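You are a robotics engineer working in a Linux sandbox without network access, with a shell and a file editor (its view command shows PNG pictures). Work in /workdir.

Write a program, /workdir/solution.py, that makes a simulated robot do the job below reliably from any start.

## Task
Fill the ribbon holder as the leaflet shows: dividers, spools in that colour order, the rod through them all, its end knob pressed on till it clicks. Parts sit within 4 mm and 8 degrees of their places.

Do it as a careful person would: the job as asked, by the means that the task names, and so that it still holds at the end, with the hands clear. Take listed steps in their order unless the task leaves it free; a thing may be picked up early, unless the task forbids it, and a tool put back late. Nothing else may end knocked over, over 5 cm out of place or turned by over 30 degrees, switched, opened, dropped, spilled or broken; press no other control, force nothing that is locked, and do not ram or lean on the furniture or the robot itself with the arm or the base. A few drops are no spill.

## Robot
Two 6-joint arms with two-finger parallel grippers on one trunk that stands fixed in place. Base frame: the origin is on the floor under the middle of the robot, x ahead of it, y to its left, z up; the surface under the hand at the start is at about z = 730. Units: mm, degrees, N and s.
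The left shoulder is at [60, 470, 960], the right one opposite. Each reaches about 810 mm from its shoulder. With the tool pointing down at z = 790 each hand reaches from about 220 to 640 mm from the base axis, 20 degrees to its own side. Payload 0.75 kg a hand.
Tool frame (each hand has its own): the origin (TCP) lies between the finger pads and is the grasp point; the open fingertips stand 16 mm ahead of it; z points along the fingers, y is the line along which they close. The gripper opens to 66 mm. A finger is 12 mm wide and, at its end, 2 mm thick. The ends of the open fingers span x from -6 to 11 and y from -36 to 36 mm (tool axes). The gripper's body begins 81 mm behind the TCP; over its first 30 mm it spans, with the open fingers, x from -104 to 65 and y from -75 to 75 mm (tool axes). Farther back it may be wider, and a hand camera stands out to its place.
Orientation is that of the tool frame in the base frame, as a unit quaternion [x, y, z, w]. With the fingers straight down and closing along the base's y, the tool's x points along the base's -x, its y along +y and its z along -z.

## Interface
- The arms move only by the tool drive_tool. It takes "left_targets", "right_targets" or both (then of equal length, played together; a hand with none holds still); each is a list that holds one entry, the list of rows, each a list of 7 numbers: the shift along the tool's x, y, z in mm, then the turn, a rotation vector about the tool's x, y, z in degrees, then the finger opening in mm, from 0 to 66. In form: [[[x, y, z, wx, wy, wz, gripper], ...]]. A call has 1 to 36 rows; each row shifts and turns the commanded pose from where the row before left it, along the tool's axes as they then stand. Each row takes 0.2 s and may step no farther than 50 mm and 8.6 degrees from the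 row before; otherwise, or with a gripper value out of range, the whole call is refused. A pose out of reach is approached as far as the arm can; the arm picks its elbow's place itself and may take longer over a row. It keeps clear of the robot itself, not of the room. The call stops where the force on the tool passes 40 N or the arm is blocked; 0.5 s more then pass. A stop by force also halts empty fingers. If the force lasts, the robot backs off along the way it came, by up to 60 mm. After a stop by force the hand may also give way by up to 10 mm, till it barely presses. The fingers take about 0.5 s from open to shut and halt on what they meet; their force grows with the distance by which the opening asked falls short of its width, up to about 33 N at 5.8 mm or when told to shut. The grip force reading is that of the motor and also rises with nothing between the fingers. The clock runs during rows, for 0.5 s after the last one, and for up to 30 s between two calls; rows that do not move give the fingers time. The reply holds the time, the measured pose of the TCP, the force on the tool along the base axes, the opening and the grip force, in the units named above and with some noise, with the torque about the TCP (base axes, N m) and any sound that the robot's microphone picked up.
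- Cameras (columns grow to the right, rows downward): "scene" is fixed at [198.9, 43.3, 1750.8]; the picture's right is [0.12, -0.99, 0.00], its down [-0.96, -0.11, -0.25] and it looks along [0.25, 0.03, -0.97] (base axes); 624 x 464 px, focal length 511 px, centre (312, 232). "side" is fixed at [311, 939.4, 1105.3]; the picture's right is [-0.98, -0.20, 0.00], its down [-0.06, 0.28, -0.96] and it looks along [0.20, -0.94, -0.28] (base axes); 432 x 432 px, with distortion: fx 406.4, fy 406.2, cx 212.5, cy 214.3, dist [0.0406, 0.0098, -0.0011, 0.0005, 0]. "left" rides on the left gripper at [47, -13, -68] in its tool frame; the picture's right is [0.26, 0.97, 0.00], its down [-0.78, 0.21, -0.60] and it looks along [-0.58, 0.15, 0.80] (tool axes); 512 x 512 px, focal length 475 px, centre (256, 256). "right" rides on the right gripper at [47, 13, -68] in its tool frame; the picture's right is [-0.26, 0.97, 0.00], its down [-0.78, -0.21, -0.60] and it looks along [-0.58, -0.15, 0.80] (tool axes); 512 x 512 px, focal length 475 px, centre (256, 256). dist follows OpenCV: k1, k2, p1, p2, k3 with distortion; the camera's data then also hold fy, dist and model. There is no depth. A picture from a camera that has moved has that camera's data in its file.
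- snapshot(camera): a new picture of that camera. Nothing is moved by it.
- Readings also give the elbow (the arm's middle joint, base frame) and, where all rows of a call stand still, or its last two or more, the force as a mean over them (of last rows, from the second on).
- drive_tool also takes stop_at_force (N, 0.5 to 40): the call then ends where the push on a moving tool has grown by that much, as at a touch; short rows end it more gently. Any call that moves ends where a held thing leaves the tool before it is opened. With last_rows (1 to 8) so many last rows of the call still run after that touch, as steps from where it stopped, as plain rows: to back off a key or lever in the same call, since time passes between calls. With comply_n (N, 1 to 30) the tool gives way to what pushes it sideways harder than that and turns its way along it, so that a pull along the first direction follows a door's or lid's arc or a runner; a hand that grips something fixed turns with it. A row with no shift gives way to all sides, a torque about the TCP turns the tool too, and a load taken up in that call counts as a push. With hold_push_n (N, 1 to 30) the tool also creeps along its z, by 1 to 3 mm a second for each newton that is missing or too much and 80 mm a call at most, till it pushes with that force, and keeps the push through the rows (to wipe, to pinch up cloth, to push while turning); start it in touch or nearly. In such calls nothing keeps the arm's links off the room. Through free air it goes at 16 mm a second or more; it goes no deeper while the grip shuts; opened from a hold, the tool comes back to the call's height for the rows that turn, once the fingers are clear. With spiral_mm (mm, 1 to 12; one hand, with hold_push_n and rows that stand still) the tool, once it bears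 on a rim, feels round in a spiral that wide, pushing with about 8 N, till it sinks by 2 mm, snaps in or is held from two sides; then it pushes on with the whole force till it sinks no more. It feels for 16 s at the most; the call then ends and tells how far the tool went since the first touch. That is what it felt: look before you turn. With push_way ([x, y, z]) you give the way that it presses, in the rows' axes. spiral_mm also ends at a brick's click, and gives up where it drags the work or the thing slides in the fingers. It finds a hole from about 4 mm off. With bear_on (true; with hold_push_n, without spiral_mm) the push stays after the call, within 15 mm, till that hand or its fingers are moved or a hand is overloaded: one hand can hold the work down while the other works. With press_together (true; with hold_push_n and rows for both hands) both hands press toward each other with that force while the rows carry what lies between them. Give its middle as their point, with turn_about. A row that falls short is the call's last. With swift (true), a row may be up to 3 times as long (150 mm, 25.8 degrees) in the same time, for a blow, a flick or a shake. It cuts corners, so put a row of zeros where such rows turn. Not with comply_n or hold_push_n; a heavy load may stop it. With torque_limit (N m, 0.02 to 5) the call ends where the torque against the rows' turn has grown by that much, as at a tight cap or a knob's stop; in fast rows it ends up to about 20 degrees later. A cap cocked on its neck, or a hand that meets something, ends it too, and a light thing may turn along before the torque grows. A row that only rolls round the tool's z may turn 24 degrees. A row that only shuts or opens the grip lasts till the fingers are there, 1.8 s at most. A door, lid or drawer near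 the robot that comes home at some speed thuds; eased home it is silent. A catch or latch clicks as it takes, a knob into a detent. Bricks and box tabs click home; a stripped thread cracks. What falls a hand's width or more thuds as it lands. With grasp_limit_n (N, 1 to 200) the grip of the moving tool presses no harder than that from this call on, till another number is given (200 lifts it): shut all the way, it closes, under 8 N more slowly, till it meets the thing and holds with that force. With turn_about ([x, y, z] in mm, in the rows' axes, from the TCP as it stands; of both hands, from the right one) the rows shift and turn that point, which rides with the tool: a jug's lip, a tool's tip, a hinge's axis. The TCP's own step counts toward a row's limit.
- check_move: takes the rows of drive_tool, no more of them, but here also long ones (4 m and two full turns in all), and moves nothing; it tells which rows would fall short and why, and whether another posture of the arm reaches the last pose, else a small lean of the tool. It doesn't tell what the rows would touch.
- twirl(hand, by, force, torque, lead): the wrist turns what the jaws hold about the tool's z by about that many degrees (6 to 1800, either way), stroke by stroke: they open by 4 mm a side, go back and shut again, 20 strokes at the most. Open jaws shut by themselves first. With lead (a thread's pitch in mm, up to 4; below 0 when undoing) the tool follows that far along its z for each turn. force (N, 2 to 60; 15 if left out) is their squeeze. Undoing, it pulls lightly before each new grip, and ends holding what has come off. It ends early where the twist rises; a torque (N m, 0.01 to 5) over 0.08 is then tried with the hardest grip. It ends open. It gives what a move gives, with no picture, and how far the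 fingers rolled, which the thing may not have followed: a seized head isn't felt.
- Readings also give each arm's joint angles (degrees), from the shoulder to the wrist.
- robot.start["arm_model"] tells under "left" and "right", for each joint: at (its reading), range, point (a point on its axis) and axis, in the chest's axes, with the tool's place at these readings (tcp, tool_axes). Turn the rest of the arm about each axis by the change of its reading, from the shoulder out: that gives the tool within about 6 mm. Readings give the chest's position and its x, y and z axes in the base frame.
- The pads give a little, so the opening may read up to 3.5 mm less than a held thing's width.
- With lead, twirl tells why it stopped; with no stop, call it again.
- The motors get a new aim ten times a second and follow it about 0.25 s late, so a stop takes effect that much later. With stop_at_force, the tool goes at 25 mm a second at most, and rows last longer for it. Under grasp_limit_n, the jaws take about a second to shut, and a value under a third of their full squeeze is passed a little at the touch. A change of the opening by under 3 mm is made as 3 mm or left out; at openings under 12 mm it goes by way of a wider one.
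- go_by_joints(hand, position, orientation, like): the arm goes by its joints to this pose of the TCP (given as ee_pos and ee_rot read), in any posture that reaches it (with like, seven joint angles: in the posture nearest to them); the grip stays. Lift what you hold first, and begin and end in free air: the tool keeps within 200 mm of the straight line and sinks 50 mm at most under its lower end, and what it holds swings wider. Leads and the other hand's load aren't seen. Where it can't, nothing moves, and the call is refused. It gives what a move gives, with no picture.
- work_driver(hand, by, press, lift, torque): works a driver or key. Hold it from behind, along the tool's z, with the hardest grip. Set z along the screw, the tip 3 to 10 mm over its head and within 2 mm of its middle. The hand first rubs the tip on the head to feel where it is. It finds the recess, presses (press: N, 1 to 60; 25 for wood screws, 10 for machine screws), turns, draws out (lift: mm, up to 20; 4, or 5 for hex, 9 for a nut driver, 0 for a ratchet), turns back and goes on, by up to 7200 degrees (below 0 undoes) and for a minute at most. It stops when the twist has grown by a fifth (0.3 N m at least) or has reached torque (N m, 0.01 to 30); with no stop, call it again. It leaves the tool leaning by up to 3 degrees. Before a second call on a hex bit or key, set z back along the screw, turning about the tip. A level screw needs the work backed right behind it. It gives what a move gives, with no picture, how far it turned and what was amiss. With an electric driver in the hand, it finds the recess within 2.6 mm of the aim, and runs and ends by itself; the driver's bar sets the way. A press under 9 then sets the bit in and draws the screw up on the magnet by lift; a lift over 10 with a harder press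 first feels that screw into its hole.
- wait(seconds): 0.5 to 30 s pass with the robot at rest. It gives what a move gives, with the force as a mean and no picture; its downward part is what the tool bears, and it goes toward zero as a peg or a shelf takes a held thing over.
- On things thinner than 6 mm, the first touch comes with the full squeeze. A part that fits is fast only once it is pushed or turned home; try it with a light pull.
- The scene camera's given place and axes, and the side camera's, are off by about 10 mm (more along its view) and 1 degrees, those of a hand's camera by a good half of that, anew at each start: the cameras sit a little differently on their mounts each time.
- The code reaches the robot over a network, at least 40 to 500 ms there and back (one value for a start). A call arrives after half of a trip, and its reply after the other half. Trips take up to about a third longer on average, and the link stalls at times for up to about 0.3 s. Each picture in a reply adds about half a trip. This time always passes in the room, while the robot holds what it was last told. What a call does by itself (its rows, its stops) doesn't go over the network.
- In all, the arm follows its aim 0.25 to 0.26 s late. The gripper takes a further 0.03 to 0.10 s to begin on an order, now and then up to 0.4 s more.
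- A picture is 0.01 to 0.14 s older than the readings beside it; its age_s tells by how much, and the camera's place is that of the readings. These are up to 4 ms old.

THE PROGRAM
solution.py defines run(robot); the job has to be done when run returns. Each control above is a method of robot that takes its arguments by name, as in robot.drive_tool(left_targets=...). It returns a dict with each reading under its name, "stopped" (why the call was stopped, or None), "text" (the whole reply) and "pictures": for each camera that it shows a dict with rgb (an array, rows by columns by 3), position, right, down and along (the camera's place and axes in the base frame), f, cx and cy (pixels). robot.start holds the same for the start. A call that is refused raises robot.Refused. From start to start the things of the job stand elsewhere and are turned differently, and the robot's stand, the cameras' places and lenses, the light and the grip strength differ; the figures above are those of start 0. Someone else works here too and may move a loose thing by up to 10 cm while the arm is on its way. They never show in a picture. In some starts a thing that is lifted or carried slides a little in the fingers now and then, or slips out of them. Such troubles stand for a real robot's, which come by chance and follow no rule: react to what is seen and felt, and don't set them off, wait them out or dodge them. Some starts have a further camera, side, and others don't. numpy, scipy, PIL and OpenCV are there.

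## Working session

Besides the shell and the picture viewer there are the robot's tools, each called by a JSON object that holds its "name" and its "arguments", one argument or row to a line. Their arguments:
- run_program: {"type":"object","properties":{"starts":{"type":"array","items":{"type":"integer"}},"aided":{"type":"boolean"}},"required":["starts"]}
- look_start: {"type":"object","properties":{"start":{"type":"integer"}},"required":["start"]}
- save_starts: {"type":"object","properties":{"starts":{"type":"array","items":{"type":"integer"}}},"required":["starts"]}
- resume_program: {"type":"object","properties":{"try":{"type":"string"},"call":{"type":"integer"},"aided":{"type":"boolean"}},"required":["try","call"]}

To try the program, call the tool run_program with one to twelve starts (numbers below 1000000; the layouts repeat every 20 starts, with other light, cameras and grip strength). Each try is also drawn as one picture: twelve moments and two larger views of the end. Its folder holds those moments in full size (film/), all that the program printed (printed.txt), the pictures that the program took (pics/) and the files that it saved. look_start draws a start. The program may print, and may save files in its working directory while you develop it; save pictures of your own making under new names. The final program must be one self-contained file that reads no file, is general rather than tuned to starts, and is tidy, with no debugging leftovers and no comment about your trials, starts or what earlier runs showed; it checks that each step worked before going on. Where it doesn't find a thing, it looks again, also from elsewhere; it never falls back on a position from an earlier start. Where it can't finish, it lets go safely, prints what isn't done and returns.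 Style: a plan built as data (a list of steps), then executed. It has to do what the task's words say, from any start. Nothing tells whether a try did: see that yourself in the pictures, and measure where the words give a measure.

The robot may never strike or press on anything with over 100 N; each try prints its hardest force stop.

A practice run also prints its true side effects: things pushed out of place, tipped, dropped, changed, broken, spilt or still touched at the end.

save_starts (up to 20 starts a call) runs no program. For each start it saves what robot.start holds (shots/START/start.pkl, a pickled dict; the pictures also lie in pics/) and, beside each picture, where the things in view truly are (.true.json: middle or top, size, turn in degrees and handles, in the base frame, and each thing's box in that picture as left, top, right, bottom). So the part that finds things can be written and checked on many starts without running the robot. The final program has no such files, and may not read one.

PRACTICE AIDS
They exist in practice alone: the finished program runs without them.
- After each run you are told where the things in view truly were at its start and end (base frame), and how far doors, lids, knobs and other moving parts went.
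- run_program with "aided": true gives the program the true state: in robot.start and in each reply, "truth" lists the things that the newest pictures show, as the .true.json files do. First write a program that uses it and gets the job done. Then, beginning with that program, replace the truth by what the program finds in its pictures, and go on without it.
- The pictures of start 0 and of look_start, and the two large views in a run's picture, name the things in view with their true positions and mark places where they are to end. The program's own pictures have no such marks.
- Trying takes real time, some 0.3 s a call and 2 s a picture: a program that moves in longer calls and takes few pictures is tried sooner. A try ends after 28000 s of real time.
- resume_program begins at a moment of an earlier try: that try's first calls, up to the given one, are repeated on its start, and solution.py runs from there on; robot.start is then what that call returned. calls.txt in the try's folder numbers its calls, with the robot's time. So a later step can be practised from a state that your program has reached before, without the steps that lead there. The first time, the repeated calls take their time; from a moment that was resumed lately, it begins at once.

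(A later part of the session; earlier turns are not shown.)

```bash
cd /workdir; cat src/4_bench.py
```

```text
# ------------------------------------------------------------------ the bench

BOARD_HEIGHT = 739
WOOD = np.array([210, 175, 125.0])
# Hue, its leeway, and the ranges of saturation and brightness, once the board is balanced to WOOD.
COLOURS = {
    "red": (355, 11, 0.45, 1, 0.25, 1), "orange": (19, 6, 0.6, 1, 0.52, 1), "yellow": (46, 6, 0.58, 1, 0.45, 1),
    "green": (92, 20, 0.3, 1, 0.2, 1), "purple": (272, 25, 0.22, 1, 0.18, 1), "teal": (187, 18, 0.22, 1, 0.2, 1),
    "brown": (22, 10, 0.3, 0.75, 0.1, 0.45), "black": (0, 180, 0, 0.25, 0, 0.33),
}


class Part(Thing):
    """A loose thing, with its colour and its width in the fingers."""

    def __init__(self, name, shape, colour, width, doubt):
        super().__init__(name, shape, None, doubt)
        self.colour, self.width = colour, width


def find_mat(picture):
    """The pose, in the base frame, of the dark mat that frames the holder."""
    step, margin = 4, 35
    spots = np.stack(np.meshgrid(np.arange(0, 900, step), np.arange(-700, 700, step), BOARD_HEIGHT,
                                 indexing="ij"), -1)[:, :, 0]
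    top = cv2.remap(cv2.GaussianBlur(np.log(picture.light[..., 0] + 400), (0, 0), 1),
                    np.float32(picture.project(spots)), None, cv2.INTER_LINEAR, borderMode=cv2.BORDER_REPLICATE)
    patch = spots[:2 * margin + 1, :2 * margin + 1] - spots[margin, margin]
    found = []
    for angle in range(-90, 90, 4):
        x, y, _ = np.moveaxis(abs(carry(turn(z=-angle), patch)), -1, 0)
        dark = (x < MAT_X) & (y < MAT_Y) & ((x > 40) | (y > HOLDER_END + 4))
        likeness = cv2.matchTemplate(top, np.float32(~dark), cv2.TM_CCOEFF_NORMED)
        row, column = np.unravel_index(likeness.argmax(), likeness.shape)
        found.append((likeness[row, column], shift(*spots[row + margin, column + margin]) @ turn(z=angle)))
    return max(found, key=lambda entry: entry[0])[1]


def blobs(picture, colour, height):
    """Patches of a colour over the board, the largest first, each as points at this height."""
    pixels = np.stack(np.meshgrid(*map(np.arange, picture.size)), -1)
    spots = picture.on_level(pixels, height)
    outside = np.maximum(abs(spots[..., 0] - np.mean(BOARD_X)) - np.ptp(BOARD_X) / 2, abs(spots[..., 1]) - BOARD_Y[1])
    clear = picture.covered == 0
    if ((outside < 0) & clear).sum() < 2000:
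        return []
    board = picture.rgb[(outside < 0) & clear]
    wood = np.median(board[board[:, 0] >= np.percentile(board[:, 0], 30)], axis=0)
    hue, saturation, value = cv2.split(cv2.cvtColor(np.float32(picture.rgb * WOOD / wood / 255), cv2.COLOR_RGB2HSV))
    centre, leeway, pale, rich, dark, bright = COLOURS[colour]
    mask = (abs((hue - centre + 180) % 360 - 180) <= leeway) & (saturation >= pale) & (saturation <= rich)
    mask &= (value >= dark) & (np.minimum(value, 1) <= bright) & clear & (outside < 60)
    count, labels = cv2.connectedComponents(cv2.dilate(np.uint8(mask), np.ones((3, 3), np.uint8)))
    area = (norm(spots - picture.camera[:3, 3], axis=-1) / picture.focal[0]) ** 2 * mask
    sizes = np.bincount(labels.ravel(), area.ravel(), count)
    return [spots[(labels == k) & mask] for k in np.argsort(-sizes) if sizes[k] > 40]


class Bench:
    """Both arms, and what is known about the things on the board."""

    def __init__(self, robot):
        self.robot = robot
        self.left, self.right = self.arms = Arm(robot, "left"), Arm(robot, "right")
        self.board = Thing("board", BOARD, np.eye(4))
        self.holder = Thing("holder", HOLDER, shift(z=MAT_TOP), (1, 1, 0, 0, 0, 0.7))
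        self.dividers = [Part(f"divider {k + 1}", DIVIDER, "brown", 4, (1, 0.7, 0, 0, 0, 1)) for k in range(4)]
        self.spools = {colour: Part(f"{colour} spool", SPOOL, colour, 18, (1.5, 1.5, 0, 0, 0, 2))
                       for colour in ("red", "orange", "yellow", "green", "purple")}
        self.rod = Part("rod", ROD, "black", 22, (0.7, 2, 0.5, 0.3, 0, 0.5))
        self.knob = Part("knob", KNOB, "teal", 22, (2, 2, 0, 0, 0, 0))
        self.parts = [*self.dividers, *self.spools.values(), self.rod, self.knob]
        self.overhead = None

    def lying(self):
        """The things whose place is known and that no hand holds."""
        held = [arm.held for arm in self.arms]
        return [self.board, self.holder] + [part for part in self.parts if part.pose is not None and part not in held]

    def park(self, arm):
        """Take a hand to its own side, out of the other's way and out of the scene camera's view."""
        rest = arm.base @ shift(270, 500 if arm is self.left else -500, BOARD_HEIGHT + 240) @ DOWN
        if norm(rest[:3, 3] - arm.tool[:3, 3]) > 50:
            arm.travel(rest, ease=False)
            arm.settle()

    def scene_picture(self):
        for arm in self.arms:
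            self.park(arm)
        picture = Picture(self.robot.snapshot(camera="scene")["pictures"]["scene"])
        if self.overhead is not None:
            picture.camera = self.overhead
        return picture

    def find_board(self):
        picture = self.scene_picture()
        mat = find_mat(picture)
        things = [self.board, self.holder.copy(doubt=(4, 4, 0, 0, 0, 4))]
        fit = max((Fit(picture, inv(mat @ turn(z=angle)) @ picture.given, things,
                       np.diag([5, 5, 15, 1, 1, 2.5]), np.zeros(3)) for angle in (0, 180)), key=lambda f: f.matches)
        if fit.support < 0.6:
            raise Trouble("the work board was not found")
        picture.camera = self.overhead = fit.camera
        self.holder.pose = fit.things[1].pose
        pixels = picture.project([(0, 0, 0), (0, 300, 0), (0, -300, 0)])
        picture.camera = picture.given
        middle, left, right = picture.on_level(pixels, BOARD_HEIGHT)
        for arm in self.arms:
            arm.base = inv(shift(*middle) @ turn(z=np.degrees(np.arctan2(*(left - right)[:2] * [-1, 1]))))
        picture.camera = self.overhead
        for divider, y in zip(self.dividers, RACK_SLOTS):
            divider.pose = shift(RACK_X, y)
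        self.rod.pose = shift(STAND_X, STAND_Y + 75, STAND_HEIGHT)
        for colour, spool in self.spools.items():
            x, y, _ = blobs(picture, colour, 40)[0].mean(0)
            spool.pose = shift(x, y, SPOOL_RADIUS)
        x, y, _ = blobs(picture, "teal", 14)[0].mean(0)
        self.knob.pose = shift(x, y)
        fit = Fit(picture, self.overhead, [t.copy(doubt=np.array(t.doubt) * [3, 3, 0, 0, 0, 1]) for t in self.lying()])
        for thing, fitted in zip(self.lying(), fit.things):
            thing.pose = fitted.pose

    def vantage(self, arm, point, distance):
        """A pose within reach from which the hand camera looks at a point."""
        shoulder = carry(arm.base, arm.chain.points[1])
        bearing = np.degrees(np.arctan2(*(point - shoulder)[1::-1]))
        for extra, lean in itertools.product((0, 40, 80, 130), (0, 10, 20)):
            pose = turn(z=bearing * 0.6) @ turn(y=-lean) @ DOWN
            camera = pose @ arm.mount
            pose = shift(*(point - camera[:3, 3] - (distance + extra) * camera[:3, 2])) @ pose
            if arm.joints_for(pose) is not None:
                return pose
        raise Trouble(f"the {arm.side} camera cannot get a view")

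    def look(self, arm, focus=None, doubt=None):
        """Take a picture with a hand camera and bring the arm and all things in view up to date."""
        picture = arm.picture()
        picture.cover_fingers(arm.mount, arm.gap)
        if arm.held:
            self.look_at_held(arm, picture)
            picture.cover(carry(arm.hold, arm.held.shape.corners))
        things = self.lying()
        guesses = [thing.copy(doubt=doubt if thing is focus else None) for thing in things]
        fit = arm.fit(picture, guesses)
        holder = fit.things[1]
        if fit.support < 0.6 or holder.seen > 30 and holder.support < 0.7:
            guesses[1].doubt = 4 * guesses[1].doubt
            wider = arm.fit(picture, guesses, 2.5 if fit.support < 0.6 else 1)
            fit = wider if wider.support > fit.support + 0.03 else fit
        trusted = fit.support > 0.55 and fit.matches > 25
        if trusted:
            arm.learn(fit)
        self.adopt(things, fit, trusted)
        return picture

    def adopt(self, things, fit, trusted):
        """Take over the fitted poses of the things that were seen well."""
        holder = self.holder.pose
        for thing, fitted in zip(things, fit.things):
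            thing.seen, thing.support = fitted.seen, fitted.support * trusted
            if thing.seen > 15 and thing.support > 0.5:
                thing.pose = fitted.pose
            elif thing.rides_on:
                thing.pose = self.holder.pose @ inv(holder) @ thing.pose

    def look_at_held(self, arm, picture):
        """Find the held part between the pads, where it can slide and turn a little or, in a slip, a lot."""
        part = arm.held
        steady, slipped = (
            Fit(picture, arm.mount, [Thing(part.name, part.shape, arm.grasped, play, shift(z=8))]).things[0]
            for play in ((0.5, 0.3, 0.5, 0.5, 1.5, 0.5), (4, 0.3, 4, 0.5, 8, 0.5)))
        if slipped.support > max(steady.support + 0.15, 0.6) and slipped.seen > 0.6 * steady.seen:
            steady, arm.grasped = slipped, slipped.pose
        part.seen, part.support = steady.seen, steady.support
        if steady.support > 0.6:
            arm.hold = steady.pose
```

```bash
cd /workdir; cat src/5_job.py; cat dev/hooks.py dev/j3.py dev/b.sh
```

```text
# ------------------------------------------------------------------ handling

LEANS = (10, 15, 20, 25, 30, 35)
EASY_ELBOW, USABLE_ELBOW = 50, 37


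def grips(part, tipped=False):
    """Poses of the tool in a part's frame, the best first. A part that is to be tipped over needs a slant."""
    if part.shape is KNOB:
        pinch, leans, beyond = shift(z=10.5), (-35,) if tipped else LEANS, 6.5
    elif part.shape is ROD:
        pinch, leans, beyond = shift(y=10) @ turn(z=-90), (25, 30, 35), 8
    else:
        pinch, leans, beyond = shift(-13, 0, 21) if part.shape is DIVIDER else shift(z=SPOOL_RADIUS - 9), LEANS, 0
    return [pinch @ turn(y=-lean) @ DOWN @ shift(z=beyond - FINGER_END) for lean in leans]


def likenesses(part):
    """Turns of a standing part that leave it looking the same."""
    return [turn(z=angle) for angle in range(0, 360, {KNOB: 20, ROD: 360}.get(part.shape, 180))]


def stance(part):
    """The pose of a part that stands on the board's origin."""
    return shift(z=SPOOL_RADIUS if part.shape is SPOOL else 0)


class Handler(Bench):
    """Takes parts from where they lie to where they are needed."""

    def free(self, points, margins, but):
        """Whether these points keep clear of the board and of what lies on it."""
        return (points[:, 2] > margins - 1).all() and not any(
            thing.shape.meets(carry(inv(thing.pose), points), margins) for thing in self.lying() if thing is not but)

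    def carrier(self, part, start, end, elbow):
        """A hand that can take a part from one pose to another, the part's likeness to use, and the grip."""
        hand = hand_points(part.width + 26)
        margins = 2 + 0.07 * (FINGER_END - hand[:, 2])
        for grip in grips(part, end[2, 2] < 0.5):
            options = []
            for arm in self.arms:
                there = arm.comfort(end @ grip)
                for likeness in likenesses(part) if there > elbow else ():
                    tool = start @ likeness @ grip
                    ease = min(there, arm.comfort(tool)) if self.free(carry(tool, hand), margins, part) else 0
                    if ease > elbow:
                        options.append((min(ease, 70) - 0.2 * norm(twist(end @ grip, tool)[3:]), arm, likeness, grip))
            if options:
                return max(options, key=lambda option: option[0])[1:]
        return None

    def spots(self, part):
        """Free places where a part can stand, those that lie best for both hands first."""
        middle = carry(self.left.base, (300, 0, 0))[1]
        room = np.array(list(itertools.product(range(-33, 34, 6), range(-39, 40, 6), (3, 12))), float)
        for x, y in sorted(itertools.product((-178, -110, -40), range(-300, 301, 15)), key=lambda p: abs(p[1] - middle) + p[0]):
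            if self.free(room + (x, y, 0), np.full(len(room), 3), part):
                yield shift(x, y) @ stance(part)

    def route(self, part, goal):
        """The first leg of a part's way to its goal, and the spot where that leg ends if it falls short."""
        for elbow in (EASY_ELBOW, USABLE_ELBOW):
            leg = self.carrier(part, part.pose, goal, elbow)
            if leg:
                return leg, None
        for elbow in (EASY_ELBOW, USABLE_ELBOW):
            for spot in itertools.islice(self.spots(part), 12):
                leg = self.carrier(part, spot, goal, USABLE_ELBOW) and self.carrier(part, part.pose, spot, elbow)
                if leg:
                    return leg, spot
        raise Trouble(f"the {part.name} cannot be brought to its place")

    def fetch(self, part, goal):
        """Get a part into a hand that reaches its goal, handing it over by way of the board if need be."""
        for _ in range(3):
            (arm, likeness, grip), spot = self.route(part, goal)
            say('route', part.name, arm.side, 'lean %.0f' % np.degrees(np.arccos(-grip[2, 2])), None if spot is None else spot[:3, 3])  #dev
            part.pose = part.pose @ likeness
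            self.pick(arm, part, grip)
            if spot is None:
                return arm
            self.set_down(arm, spot)
        raise Trouble(f"the {part.name} did not get within reach")

    def pick(self, arm, part, grip):
        self.park(self.right if arm is self.left else self.left)
        self.grasp(arm, part, grip, shift(z=40))
        part.rides_on = None
        arm.move((shift(z=20) @ arm.tool, 7), (shift(z=60) @ arm.tool, FAST), ease=False)

    def grasp(self, arm, part, grip, approach):
        arm.opening = part.width + 30
        arm.travel(approach @ part.pose @ grip)
        self.confirm(arm, part, 2 * part.doubt)
        for _ in range(3):
            arm.move((part.pose @ grip, 12))
            self.confirm(arm, part)
            miss = twist(inv(part.pose @ grip) @ arm.tool, np.eye(4))
            say('  miss', miss)  #dev
            if abs(miss[:3]).max() < 2:
                break
        tool = arm.tool  #dev
        arm.grip(0)
        say('  gap', arm.gap, arm.reply[arm.side + '_grip_force'], twist(inv(tool) @ arm.tool, np.eye(4)))  #dev
        if not part.width - min(4, part.width / 2) < arm.gap < part.width + 2:
            raise Trouble(f"the {part.name} was not gripped")
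        slide = twist(inv(arm.tool) @ part.pose @ grip, np.eye(4)) * [1, 0, 1, 0, 1, 0]
        arm.held = part
        arm.hold = arm.grasped = nudge(np.eye(4), slide) @ inv(grip)

    def confirm(self, arm, part, doubt=None):
        self.look(arm, part, doubt)
        if part.seen < 15 or part.support < 0.5:
            raise Trouble(f"the {part.name} is not where it was expected")

    def lower(self, arm, place, depth):
        """Let the held part down on a place, in short steps that cannot press hard; returns the height left."""
        height = (inv(place) @ arm.tool @ arm.hold)[2, 3]
        while height > -depth + 1:
            target = max(height - 4.5, -depth) if height < 8 else 2
            arm.move((place @ shift(z=target) @ inv(arm.hold), 4), free=False)
            before, height = height, (inv(place) @ arm.tool @ arm.hold)[2, 3]
            say('  lower %.1f' % target, P(inv(place) @ arm.tool @ arm.hold), arm.force)  #dev
            if before - height < 0.5 * (before - target):
                break
        return height

    def release(self, arm, opening):
        part = arm.held
        part.pose = arm.tool @ arm.hold
        arm.held = None
        arm.grip(opening)
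        away = unit((0, 0, 1) - arm.tool[:3, 2])
        arm.move((shift(*22 * away) @ arm.tool, 7), (shift(*40 * away) @ arm.tool, FAST), ease=False)
        arm.opening = part.width + 40
        arm.drive([arm.command])

    def set_down(self, arm, spot):
        part = arm.held
        arm.travel(shift(z=10) @ spot @ inv(arm.hold))
        self.look(arm)
        self.lower(arm, spot, 6)
        self.release(arm, part.width + 30)
        part.pose = shift(*part.pose[:2, 3], spot[2, 3]) @ turn(z=heading(part.pose))
        before = part.pose  #dev
        self.confirm(arm, part, 2 * part.doubt)
        say('  stands', twist(part.pose, before))  #dev


# ------------------------------------------------------------------ the job

class Job(Handler):

    def get_ready(self):
        for arm in self.arms:
            arm.calibrate(Picture(self.robot.start["pictures"][arm.side]))
            arm.settle()
        self.find_board()
        for arm, point in ((self.left, (-30, 0, 0)), (self.right, (-50, -200, 0))):
            self.park(self.right if arm is self.left else self.left)
            arm.travel(self.vantage(arm, np.array(point, float), 280))
            self.look(arm)

    def offset(self, arm, seat):
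        """How the held part lies from a seat in the holder."""
        return twist(inv(self.holder.pose @ seat) @ arm.tool @ arm.hold, np.eye(4))

    def check_seated(self, arm, part, seat):
        part.rides_on = self.holder.name
        part.pose = self.holder.pose @ seat
        arm.move((self.vantage(arm, part.pose[:3, 3] + (0, 0, 10), 150), FAST))
        self.confirm(arm, part, (0.7, 0.4, 2, 0.5, 2, 0.5) if part.shape is DIVIDER else (2, 2, 2, 0.5, 0, 2))
        off = twist(inv(self.holder.pose @ seat) @ part.pose, np.eye(4))
        say('SEATED', part.name, off, 'holder', P(self.holder.pose))  #dev
        if norm(off[:3]) > 3.5 or norm(off[3:]) > 7:
            raise Trouble(f"the {part.name} does not sit in its place")

    def slot_divider(self, divider, y):
        seat, mouth = shift(0, y, HOLDER_FLOOR), shift(0, y, HOLDER_SIDE)
        arm = self.fetch(divider, self.holder.pose @ seat)

        def over(x, y, z):
            return self.holder.pose @ mouth @ shift(x, y, z) @ inv(arm.hold)

        arm.travel(over(0, 0, 9))
        trim = np.zeros(2)
        for aim in ((0, 0), (0, 0), (-1, 0), (1, 0), (-0.5, 0.6), (-0.5, -0.6), (-1.8, 0), (1.8, 0)):
            self.look(arm)
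            say('  over', self.offset(arm, mouth), 'hold', twist(arm.hold, arm.grasped))  #dev
            arm.move((over(*aim - trim, 4), 6), (over(*aim - trim, -3.5), 3), free=False)
            landed = self.offset(arm, mouth)
            say('  PECK', aim, landed, arm.force)  #dev
            if landed[2] < -1 and self.lower(arm, self.holder.pose @ mouth @ shift(*landed[:2], -6), 1) < 1.5:
                break
            trim += 0.4 * (landed[:2] - aim)
            arm.move((shift(z=7 - self.offset(arm, mouth)[2]) @ arm.tool, 5))
        else:
            raise Trouble(f"the {divider.name} did not enter its grooves")
        self.lower(arm, self.holder.pose @ seat @ shift(*self.offset(arm, seat)[:2]), 1)
        self.release(arm, 16)
        self.check_seated(arm, divider, seat)

    def lay_spool(self, spool, y):
        seat = shift(0, y, HOLDER_FLOOR + SPOOL_RADIUS)
        arm = self.fetch(spool, self.holder.pose @ seat)
        arm.travel(self.holder.pose @ seat @ shift(z=54) @ inv(arm.hold))
        for height in (36, 8):
            self.look(arm)
            say('  over', self.offset(arm, seat), 'hold', twist(arm.hold, arm.grasped))  #dev
            arm.move(*[(self.holder.pose @ seat @ shift(z=z) @ inv(arm.hold), 5) for z in (height + 12, height)], free=False)
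            if self.offset(arm, seat)[2] > height + 4:
                raise Trouble(f"the {spool.name} did not enter its bay")
        self.look(arm)
        tips = carry(seat @ inv(arm.hold), [finger_corner(0, 1, 0, near, 0) for near in (0, 1)])
        rim = HOLDER_TOP if abs(y) == max(BAYS) else HOLDER_FLOOR + DIVIDER_HEIGHT
        self.lower(arm, self.holder.pose @ seat @ shift(z=max(rim + 1 - tips[:, 2].min(), 0)), 0)
        self.release(arm, spool.width + 5)
        self.check_seated(arm, spool, seat)

    def thread_rod(self):
        rod, seat = self.rod, shift(0, HOLDER_END, HOLE_HEIGHT)
        arm = self.fetch(rod, self.holder.pose @ seat)

        def drawn_out(out, aim=(0, 0)):
            """The tool's pose with the rod so far from home, and its tip off the axis by the aim."""
            inside = ROD_TIP - out
            if inside < 30:
                return self.holder.pose @ seat @ shift(aim[0], out, aim[1]) @ inv(arm.hold)
            sway = turn(x=-np.degrees(aim[1] / inside), z=np.degrees(aim[0] / inside))
            return self.holder.pose @ seat @ sway @ shift(y=out) @ inv(arm.hold)

        def tip():  #dev
            return carry(inv(self.holder.pose @ seat) @ arm.tool @ arm.hold, [(0, -ROD_TIP, 0)])[0]  #dev

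        arm.travel(shift(z=15) @ drawn_out(ROD_TIP + 20))
        self.look(arm)
        arm.move((drawn_out(ROD_TIP + 8), 6))
        self.look(arm)
        aims = iter([(r * np.cos(a), r * np.sin(a)) for r, a in zip(np.linspace(0, 4, 24), np.arange(24) * 2.4 + 1.57)])
        aim, out = next(aims), self.offset(arm, seat)[1]
        while out > 1.5:
            before, target = out, max(out - 9, -1)
            arm.move((drawn_out(target, aim), 4), free=False)
            self.look(arm)
            out = self.offset(arm, seat)[1]
            say('  FEED %.1f' % target, np.array(aim), self.offset(arm, seat), 'tip', tip(), arm.force, 'holder', P(self.holder.pose)[[0, 1, 5]], 'hold', twist(arm.hold, arm.grasped))  #dev
            if before - out < 0.5 * (before - target) and out > 1.5:
                aim = next(aims, None)
                if aim is None:
                    raise Trouble("the rod does not go through")
                arm.move((drawn_out(out + 4, aim), 4), free=False)
                out = self.offset(arm, seat)[1]

    def knob_seat(self):
        """The knob's place in the holder, spun about the rod so that the right hand reaches it best."""
        seats = [shift(0, -HOLDER_END, HOLE_HEIGHT) @ turn(x=90) @ turn(z=90 + spin) for spin in (0, 10, 20, 30)]
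        grip = grips(self.knob, True)[0]
        return max(seats, key=lambda seat: min(self.right.comfort(self.holder.pose @ seat @ grip), 70))

# ---------------- dev hooks
import pickle, time, os
np.set_printoptions(suppress=True, linewidth=200, precision=1)
DEV = dict(n=0, calls=0, log=[], truth=None, t=0)
def say(*a):
    with open('dev.txt', 'a') as f: print('[c%d t%.0f]' % (DEV['calls'], DEV['t']), *a, file=f)
class Rec:
    def __init__(s, robot): s.r = robot; s.start = DEV['start'] = robot.start; s.Refused = robot.Refused
    def __getattr__(s, name):
        if name.startswith('__') or name == 'r': raise AttributeError(name)
        f = getattr(s.r, name)
        def call(**kw):
            r = f(**kw); DEV['calls'] += 1; DEV['t'] = r.get('clock', DEV['t'])
            if name == 'snapshot': DEV['shot'] = r['pictures'][kw['camera']]
            if r.get('truth'): DEV['truth'] = r['truth']
            extra = [l for l in r['text'].split('\n') if not l.startswith(('left', 'right', 'chest', 'clock'))]
            if name != 'snapshot' and (extra or r['stopped']): say('  TEXT', r['stopped'], extra)
            return r
        return call
    def __getstate__(s): return {}
def overlay(fits, label):
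    p = fits[-1].picture; keep = p.camera
    im = (255 * (p.rgb[:, :, ::-1] / 255) ** .75).astype(np.uint8).copy()
    for fit in fits:
        p.camera = fit.camera
        if len(fit.points) >= 8:
            px = p.project(fit.points); off, w = p.find_edges(px, fit.normals, 3)
            for q, a, o in zip(px, w, off):
                cv2.circle(im, tuple((q * 16).astype(int)), 14, (255, 0, 0) if a < .2 else (0, 255, 0) if abs(o) < 1 else (0, 0, 255), -1, cv2.LINE_AA, 4)
    p.camera = keep
    if im.shape[0] == im.shape[1]: im = im[::-1, ::-1].copy()
    cv2.putText(im, label, (3, 18), 0, .65, (0, 255, 255), 2)
    cv2.imwrite('v%03d.jpg' % DEV['calls'], im, [1, 88])
_fit_init = Fit.__init__
FITS = []
def _fit(self, *a, **k): _fit_init(self, *a, **k); FITS.append(self)
Fit.__init__ = _fit
_look = Bench.look
def look(self, arm, *a, **k):
    FITS.clear(); T0 = arm.tool; h0 = arm.hold; e0 = arm.errors.copy()
    try: return _look(self, arm, *a, **k)
    finally:
        if FITS:
            f = FITS[-1]; f = ([x for x in FITS if x.things[1:] and x.things[1].seen == self.holder.seen and x.things[1].support == self.holder.support] or [f])[-1]; held = [x for x in FITS[:-1] if len(x.things) == 1]; held = [x for x in held if x.things[0].pose is arm.hold] or held[:1]
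            say('  look', arm.side[0], 'n%d sup%.2f' % (len(f.points), f.support), 'dtool', twist(arm.tool, T0),
                ' '.join('%s:%d/%.2f' % (t.name.replace('divider ', 'd').replace(' spool', ''), t.seen, t.support) for t in f.things if t.seen > 10),
                ('HELD %d/%.2f %s' % (held[0].things[0].seen, held[0].things[0].support, twist(arm.hold, h0))) if held and arm.held else '')
            overlay(held + [f], '%d %s' % (DEV['calls'], arm.side))
            if DEV.get('keep'): pickle.dump(dict(shot=DEV['shot'], side=arm.side, mount=arm.mount, gap=arm.gap, fits=[dict(camera=x.camera, things=[(t.name, t.pose, t.seen, t.support) for t in x.things]) for x in held + [f]]), open('k%03d.pkl' % DEV['calls'], 'wb'))
Bench.look = look
def P(pose): return twist(pose, np.eye(4))
def things_of(b): return [b.holder] + b.parts
def checkpoint(bench, name):
    say('CHECKPOINT', name)
    th = things_of(bench)
    arms = [{k: (th.index(v) if k == 'held' and v is not None else v) for k, v in a.__dict__.items() if k not in ('robot', 'chain')} for a in bench.arms]
    plain = lambda d: {k: v for k, v in d.items() if isinstance(v, (np.ndarray, int, float, str, tuple, bool, type(None))) and not (isinstance(v, tuple) and v and isinstance(v[0], Arm))}
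    pickle.dump(dict(start=DEV['start'], arms=arms, things=[plain(t.__dict__) for t in th], bench=plain(bench.__dict__), calls=DEV['calls']), open('cp_%s.pkl' % name, 'wb'))
def restore(robot, path):
    d = pickle.load(open(path, 'rb')); robot.start = DEV['start'] = d['start']; DEV['calls'] = d['calls']
    bench = Job(robot); th = things_of(bench)
    for a, x in zip(bench.arms, d['arms']):
        a.__dict__.update(x); a.held = None if x['held'] is None else th[x['held']]
    for t, x in zip(th, d['things']): t.__dict__.update({k: v for k, v in x.items() if k not in ('doubt',)})
    bench.__dict__.update(d['bench']); bench.holder.pose[2, 3] = MAT_TOP
    return bench

def resume(robot, paths):
    """Pick the checkpoint whose joints match the present readings."""
    now = robot.start
    for path in paths:
        d = pickle.load(open('/workdir/runs/' + path, 'rb'))
        if all(abs(np.array(a['reply'][a['side'] + '_ee_pos']) - now[a['side'] + '_ee_pos']).max() < 3 for a in d['arms']):
            job = restore(robot, '/workdir/runs/' + path); DEV['t'] = now['clock']; say('RESUMED', path)
            for arm in job.arms: arm.take(now)
            return job
    raise SystemExit('no checkpoint')

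_drive = Arm.drive
def drive(self, commands, **o):
    r = _drive(self, commands, **o)
    with open('joints.txt', 'a') as f: print(DEV['calls'], int(self.side == 'left'), *np.r_[self.command, self.joints, self.force, self.reply[self.side + '_torque'], self.chain.forward(self.joints)[1].ravel()].round(4), file=f)
    return r
Arm.drive = drive

def run(robot):
    import glob
    robot = Rec(robot); DEV['keep'] = 1
    job = resume(robot, [p[14:] for p in sorted(glob.glob('/workdir/runs/*/cp_rod.pkl'))])
    for arm in job.arms: arm.settle()
    L, R = job.arms; rod, knob = job.rod, job.knob
    job.release(L, 36); rod.rides_on = 'holder'; job.look(L); say('rod', P(inv(job.holder.pose) @ rod.pose))
    seat = job.knob_seat()
    job.fetch(knob, job.holder.pose @ seat)
    at = lambda out, x=0, z=0: job.holder.pose @ shift(x, -out, z) @ seat @ inv(R.hold)
    where = lambda: np.r_[carry(inv(job.holder.pose), (R.tool @ R.hold)[:3, 3]) - seat[:3, 3], (inv(job.holder.pose) @ R.tool @ R.hold)[[0, 2], 2] * 57.3]
    R.travel(shift(z=25) @ at(50)); job.look(R); say('hover', where())
    R.move((at(30), 8)); job.look(R); say('hover', where())
    checkpoint(job, 'hover')
    job.grasp(L, rod, grips(rod)[0], shift(0, 20, 25))
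    checkpoint(job, 'both')
    rs = shift(0, HOLDER_END, HOLE_HEIGHT)
    say('rod', job.offset(L, rs))
    L.move((job.holder.pose @ rs @ shift(y=-2) @ inv(L.hold), 3), free=False); job.look(L); say('rod', job.offset(L, rs), L.force)
    job.look(R)
    for out in (22, 17, 13, 9, 5, 1, -3):
        R.move((at(out), 3), free=False); job.look(R); L.take(R.reply); L.take(R.reply)
        say('KNOB', out, where(), R.force, 'left', P(L.tool)[:3], L.force, 'holder', P(job.holder.pose)[[0, 1, 5]])
        if -where()[1] > out + 6: break
    robot.snapshot(camera='scene')
    checkpoint(job, 'touch')
    if -where()[1] < 10:
      for k in range(8):
        for arm, s in ((L, -1), (R, 1)):
            arm.drive([solve(arm.chain.forward, shift(y=3 * s) @ arm.aim, arm.command)[0]])
            L.take(arm.reply); R.take(arm.reply)
            say('PRESS', k, arm.side, where(), R.force, 'left', P(L.tool)[:3], L.force)
        job.look(R)
#!/bin/bash
# b.sh experiment.py : dev build
cd /workdir; cat src/[1-9]_*.py dev/hooks.py "$@" > solution.py; python3 -m py_compile solution.py; date
```

```bash
cd /workdir/runs/018_start3; ls | head -80; tail -70 dev.txt; cat printed.txt | tail -30; tail -30 calls.txt
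```

```text
calls.txt
cp_both.pkl
cp_hover.pkl
cp_touch.pkl
dev.txt
film
film.png
joints.txt
k299.pkl
k305.pkl
k307.pkl
k309.pkl
k315.pkl
k317.pkl
k320.pkl
k322.pkl
k326.pkl
k327.pkl
k329.pkl
k331.pkl
k333.pkl
k335.pkl
k337.pkl
k339.pkl
k341.pkl
k345.pkl
k348.pkl
k351.pkl
k354.pkl
k357.pkl
k360.pkl
k363.pkl
k366.pkl
pics
printed.txt
solution.py
v299.jpg
v305.jpg
v307.jpg
v309.jpg
v315.jpg
v317.jpg
v320.jpg
v322.jpg
v326.jpg
v327.jpg
v329.jpg
v331.jpg
v333.jpg
v335.jpg
v337.jpg
v339.jpg
v341.jpg
v345.jpg
v348.jpg
v351.jpg
v354.jpg
v357.jpg
v360.jpg
v363.jpg
v366.jpg
[c292 t427] RESUMED 016_start3/cp_rod.pkl
[c299 t433]   look l n1424 sup0.71 dtool [-1.1  0.7  0.2  0.1 -0.4  0. ] board:339/0.84 holder:286/0.80 d1:21/0.52 d2:22/0.68 d3:13/0.69 d4:14/0.69 red:182/0.86 orange:148/0.42 yellow:134/0.49 green:109/0.49 purple:83/0.80 rod:73/0.62 
[c299 t433] rod [ 0.7 78.8 36.6  0.4 -0.1 -0.3]
[c299 t433] route knob right lean 35 None
[c305 t451]   look r n365 sup0.89 dtool [ 4.7 -1.6  0.5 -0.  -1.1  0.2] board:104/0.92 holder:134/0.94 d3:29/0.72 purple:41/0.71 knob:51/0.94 
[c307 t454]   look r n200 sup0.98 dtool [ 1.6 -1.1  1.7  0.2  0.4  0.1] board:106/0.98 holder:22/1.00 knob:72/0.97 
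[c307 t454]   miss [ 2.6 -0.3 -0.6  0.3 -0.4  0. ]
[c309 t456]   look r n198 sup0.97 dtool [ 1.5 -0.6  0.4  0.1  0.1  0.1] board:104/0.97 holder:21/1.00 knob:73/0.95 
[c309 t456]   miss [ 1.9 -0.6  0.8  0.2 -0.4  0.1]
[c311 t458]   gap 20.8 31.2 [ 0.1 -0.   0.  -0.  -0.  -0.1]
[c315 t470]   look r n237 sup0.88 dtool [-1.6 -2.3 -3.6 -0.3  0.2  0.5] board:161/0.84 holder:76/0.95 HELD 43/0.88 [-0.6  0.4  0.6  0.1  4.2  0. ]
[c315 t470] hover [ -2.6 -53.   21.6   0.7   4.4]
[c317 t472]   look r n305 sup0.86 dtool [ 0.2  1.8 -0.1  0.2 -0.   0.1] board:195/0.88 holder:90/0.95 purple:20/0.20 HELD 44/0.91 [-0.1  0.  -0.2 -0.1 -0.8 -0. ]
[c317 t472] hover [  1.3 -29.6   0.5   0.2  -0.7]
[c317 t472] CHECKPOINT hover
[c320 t480]   look l n1261 sup0.79 dtool [-0.6  1.3 -0.1 -0.2 -0.2 -0. ] board:292/0.91 holder:220/0.86 d1:18/0.56 d2:15/0.60 d3:11/0.63 d4:11/0.73 red:169/0.80 orange:142/0.55 yellow:123/0.76 green:105/0.66 purple:88/0.94 rod:67/0.63 
[c322 t482]   look l n1159 sup0.83 dtool [ 0.5  0.1 -0.2 -0.1 -0.  -0.2] board:142/0.96 holder:216/0.93 d1:13/0.69 d2:17/0.71 red:208/0.89 orange:149/0.78 yellow:124/0.78 green:102/0.75 purple:84/0.78 rod:86/0.52 
[c322 t482]   miss [-0.1 -0.8 -1.2  0.3 -0.1  0.5]
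[c324 t485]   gap 20.3 31.2 [-0.2  0.3  0.4  0.   0.2  0. ]
[c324 t485] CHECKPOINT both
[c324 t485] rod [-0.2  3.1  0.6  0.6 -0.1 -0.3]
[c326 t486]   look l n636 sup0.87 dtool [-0.2  0.4  0.1 -0.1 -0.1 -0.1] board:68/0.88 holder:115/0.89 red:103/0.97 orange:107/0.79 yellow:88/0.91 green:75/0.80 purple:80/0.82 HELD 93/0.41 [0. 0. 0. 0. 0. 0.]
[c326 t486] rod [ 0.5  3.3  0.9  0.1 -0.2 -0.7] [-7.5  5.9  4.4]
[c327 t486]   look r n306 sup0.86 dtool [ 0.6  1.2  0.1  0.2 -0.1  0.1] board:194/0.86 holder:96/0.96 purple:16/0.19 HELD 44/0.91 [ 0. -0. -0.  0. -0.  0.]
[c329 t488]   look r n305 sup0.85 dtool [ 0.2  0.6 -0.1 -0.   0.1  0.1] board:175/0.85 holder:108/0.99 purple:22/0.18 HELD 44/0.93 [-0.   0.  -0.  -0.  -0.1 -0. ]
[c329 t488] KNOB 22 [  0.7 -19.9  -0.2   0.1   0.2] [-3.1 -1.5  2.6] left [ 4.4 86.1 44.8] [-6.   5.4  3.5] holder [ 3.8 -4.2 -0.4]
[c331 t490]   look r n300 sup0.84 dtool [ 0.7  0.9  0.2  0.1 -0.  -0.1] board:169/0.84 holder:109/0.98 purple:22/0.18 HELD 42/0.93 [ 0.1 -0.   0.   0.1  0.2  0. ]
[c331 t490] KNOB 17 [  1.4 -15.3   1.4  -0.2   0.1] [-2.6 -2.9  3.2] left [ 4.4 85.9 44.8] [-6.1  6.1  3.9] holder [ 3.8 -4.5 -0.3]
[c333 t491]   look r n296 sup0.70 dtool [ 0.2  1.9 -0.2  0.2 -0.1  0. ] board:158/0.73 holder:118/0.76 purple:20/0.10 HELD 43/0.95 [ 0.  -0.   0.1  0.1  0.1  0. ]
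[c333 t491] KNOB 13 [  1.5 -12.1  -0.2   1.2   0.1] [-5.2 -2.8  2.6] left [ 4.6 85.9 44.6] [-4.8  5.3  3.8] holder [ 5.4 -3.8 -1.7]
[c335 t493]   look r n284 sup0.87 dtool [ 0.2 -0.1  0.4 -0.1  0.3 -0. ] board:148/0.86 holder:110/0.97 purple:22/0.50 HELD 43/0.95 [ 0.  -0.   0.1  0.   0.2  0. ]
[c335 t493] KNOB 9 [ 1.  -9.2  0.6 -0.9  0.4] [ 7.7  2.3 -7.1] left [ 4.7 85.8 44.6] [-4.2  4.7  3.3] holder [ 4.5 -4.7 -0.8]
[c337 t495]   look r n271 sup0.84 dtool [ 0.3  0.6  0.1 -0.   0.1  0. ] board:133/0.83 holder:113/0.89 purple:23/0.65 HELD 43/0.93 [ 0. -0. -0.  0.  0.  0.]
[c337 t495] KNOB 5 [ 0.6 -4.4  0.  -0.4  0.4] [-5.6 -2.3  3. ] left [ 4.7 85.5 44.7] [-3.7  3.9  3.5] holder [ 4.7 -5.  -0.5]
[c339 t496]   look r n272 sup0.88 dtool [ 0.2  0.9  0.  -0.   0.1  0. ] board:140/0.88 holder:116/0.89 purple:16/0.88 HELD 43/0.93 [-0. -0.  0. -0.  0. -0.]
[c339 t496] KNOB 1 [ 1.1 -4.1 -1.3 -0.6  0.5] [-7.8 -7.1  4.4] left [ 5.1 85.6 44.6] [-4.7  4.9  3.9] holder [ 5.1 -4.9 -0. ]
[c341 t498]   look r n263 sup0.80 dtool [ 0.4  1.3 -0.2  0.1  0.1  0.1] board:136/0.80 holder:112/0.80 purple:15/0.87 HELD 43/0.95 [-0. -0. -0. -0. -0. -0.]
[c341 t498] KNOB -3 [ 1.4 -5.5 -1.6 -1.3  0.3] [-8.3 -7.7  5.9] left [ 6.2 86.7 44.8] [-6.9  5.8  3.7] holder [ 6.5 -2.   0.8]
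[c342 t498] CHECKPOINT touch
[c343 t499] PRESS 0 left [ 1.7 -6.6 -1.3 -1.3  0.3] [-6.2 -8.2  4.9] left [ 7.6 86.5 44.7] [-9.5 10.1  5.6]
[c344 t500] PRESS 0 right [ 3.2 -6.1 -1.4 -1.4  0.2] [ -8.4 -10.6   6.4] left [ 8.2 87.  44.8] [-7.9  9.3  4.3]
[c345 t500]   look r n255 sup0.79 dtool [ 0.4  1.  -0.3  0.1  0.   0.1] board:130/0.79 holder:112/0.77 purple:13/0.85 HELD 43/0.95 [-0.   0.  -0.  -0.  -0.1 -0. ]
[c346 t501] PRESS 1 left [ 1.7 -6.3 -1.5 -1.6  0.1] [-6.8 -9.4  5.2] left [ 9.7 87.2 44.8] [-9.7 12.4  6.5]
[c347 t502] PRESS 1 right [ 3.2 -6.1 -1.9 -1.7  0.1] [ -7.6 -13.3   5.6] left [10.2 87.4 44.8] [-9.3 11.6  5.7]
[c348 t502]   look r n255 sup0.88 dtool [ 0.2  0.6  0.4 -0.   0.1 -0.1] board:125/0.87 holder:117/0.90 purple:13/0.77 HELD 43/0.95 [ 0.  -0.   0.   0.   0.1  0. ]
[c349 t503] PRESS 2 left [ 2.1 -5.2 -1.8 -1.7  0.2] [ -7.  -12.1   5.7] left [11.8 87.1 44.8] [-10.6  13.2   7.4]
[c350 t504] PRESS 2 right [ 3.2 -4.9 -1.8 -2.   0.2] [ -8.4 -13.9   7.4] left [12.1 87.2 44.8] [-8.9 13.3  6.8]
[c351 t504]   look r n254 sup0.88 dtool [ 0.3  0.9  0.2 -0.   0.1  0.1] board:124/0.87 holder:117/0.90 purple:13/0.85 HELD 43/0.95 [ 0.   0.   0.  -0.   0.1 -0. ]
[c352 t505] PRESS 3 left [ 2.3 -4.6 -1.4 -2.3  0.4] [ -8.4 -13.2   5.8] left [13.9 86.9 44.7] [-10.5  15.3   8.6]
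[c353 t506] PRESS 3 right [ 3.4 -4.5 -1.5 -2.2  0.4] [-10.3 -16.1   8.2] left [14.3 87.1 44.6] [-8.9 13.7  7.9]
[c354 t506]   look r n244 sup0.88 dtool [ 0.3  0.7 -0.1 -0.   0.  -0.1] board:117/0.88 holder:114/0.87 purple:13/0.85 HELD 43/0.98 [-0.  -0.  -0.1 -0.  -0.  -0. ]
[c355 t507] PRESS 4 left [ 1.7 -4.6 -1.8 -2.6  0.4] [ -8.1 -14.5   7.9] left [15.4 87.  44.7] [-12.7  16.9  10.1]
[c356 t508] PRESS 4 right [ 3.6 -4.5 -1.8 -2.7  0.4] [-10.8 -18.    9.1] left [15.9 87.1 44.6] [-10.   15.6   8.8]
[c357 t508]   look r n230 sup0.82 dtool [ 0.6  1.5 -0.   0.1 -0.   0.1] board:106/0.85 holder:113/0.78 purple:11/0.91 HELD 44/0.98 [-0. -0. -0.  0.  0.  0.]
[c358 t509] PRESS 5 left [ 3.  -6.2 -1.7 -3.6  0.3] [ -8.8 -15.6   7.7] left [18.6 86.6 44.5] [-11.5  19.2  10.3]
[c359 t510] PRESS 5 right [ 4.  -6.2 -1.8 -3.7  0.4] [-10.8 -19.5  10.7] left [19.  86.7 44.5] [-10.6  17.7  10.3]
[c360 t510]   look r n225 sup0.81 dtool [ 0.8  1.6 -0.3  0.1  0.  -0. ] board:104/0.86 holder:111/0.75 HELD 44/0.98 [ 0.  -0.  -0.1 -0.   0.1 -0. ]
[c361 t511] PRESS 6 left [ 1.5 -4.  -1.8 -5.6  0.5] [ -9.3 -18.5   8.6] left [19.4 87.1 44.6] [-12.3  21.   13.3]
[c362 t512] PRESS 6 right [ 4.2 -3.9 -2.  -5.9  0.5] [-10.6 -20.3  10.1] left [20.7 87.  44.5] [-10.5  19.2  10.8]
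[c363 t512]   look r n212 sup0.83 dtool [ 0.   1.  -0.1  0.   0.1 -0. ] board:91/0.94 holder:111/0.72 HELD 44/0.98 [ 0.  -0.  -0.2 -0.   0.1 -0. ]
[c364 t513] PRESS 7 left [ 2.1 -4.3 -1.9 -6.9  0.6] [ -9.1 -18.1   9.1] left [22.1 86.5 44.3] [-13.7  23.   12.3]
[c365 t514] PRESS 7 right [ 3.2 -4.2 -1.9 -7.1  0.6] [-10.3 -21.5  10.6] left [22.6 86.5 44.3] [-11.8  20.3  10.6]
[c366 t514]   look r n216 sup0.85 dtool [ 0.   1.3 -0.4  0.1  0.1  0.1] board:94/0.89 holder:113/0.81 HELD 44/0.98 [-0.  -0.  -0.1 -0.  -0.1 -0. ]
337 494.7 s snapshot
338 496.1 s drive_tool
339 496.2 s snapshot
340 497.8 s drive_tool
341 497.9 s snapshot
342 498.2 s snapshot
343 499.1 s drive_tool
344 499.9 s drive_tool
345 500.0 s snapshot
346 501.0 s drive_tool
347 501.8 s drive_tool
348 501.9 s snapshot
349 502.9 s drive_tool
350 503.8 s drive_tool
351 503.9 s snapshot
352 505.0 s drive_tool
353 505.8 s drive_tool
354 505.9 s snapshot
355 506.9 s drive_tool
356 507.7 s drive_tool
357 507.8 s snapshot
358 508.9 s drive_tool
359 509.7 s drive_tool
360 509.8 s snapshot
361 510.8 s drive_tool
362 511.6 s drive_tool
363 511.7 s snapshot
364 512.7 s drive_tool
365 513.5 s drive_tool
366 513.6 s snapshot
```

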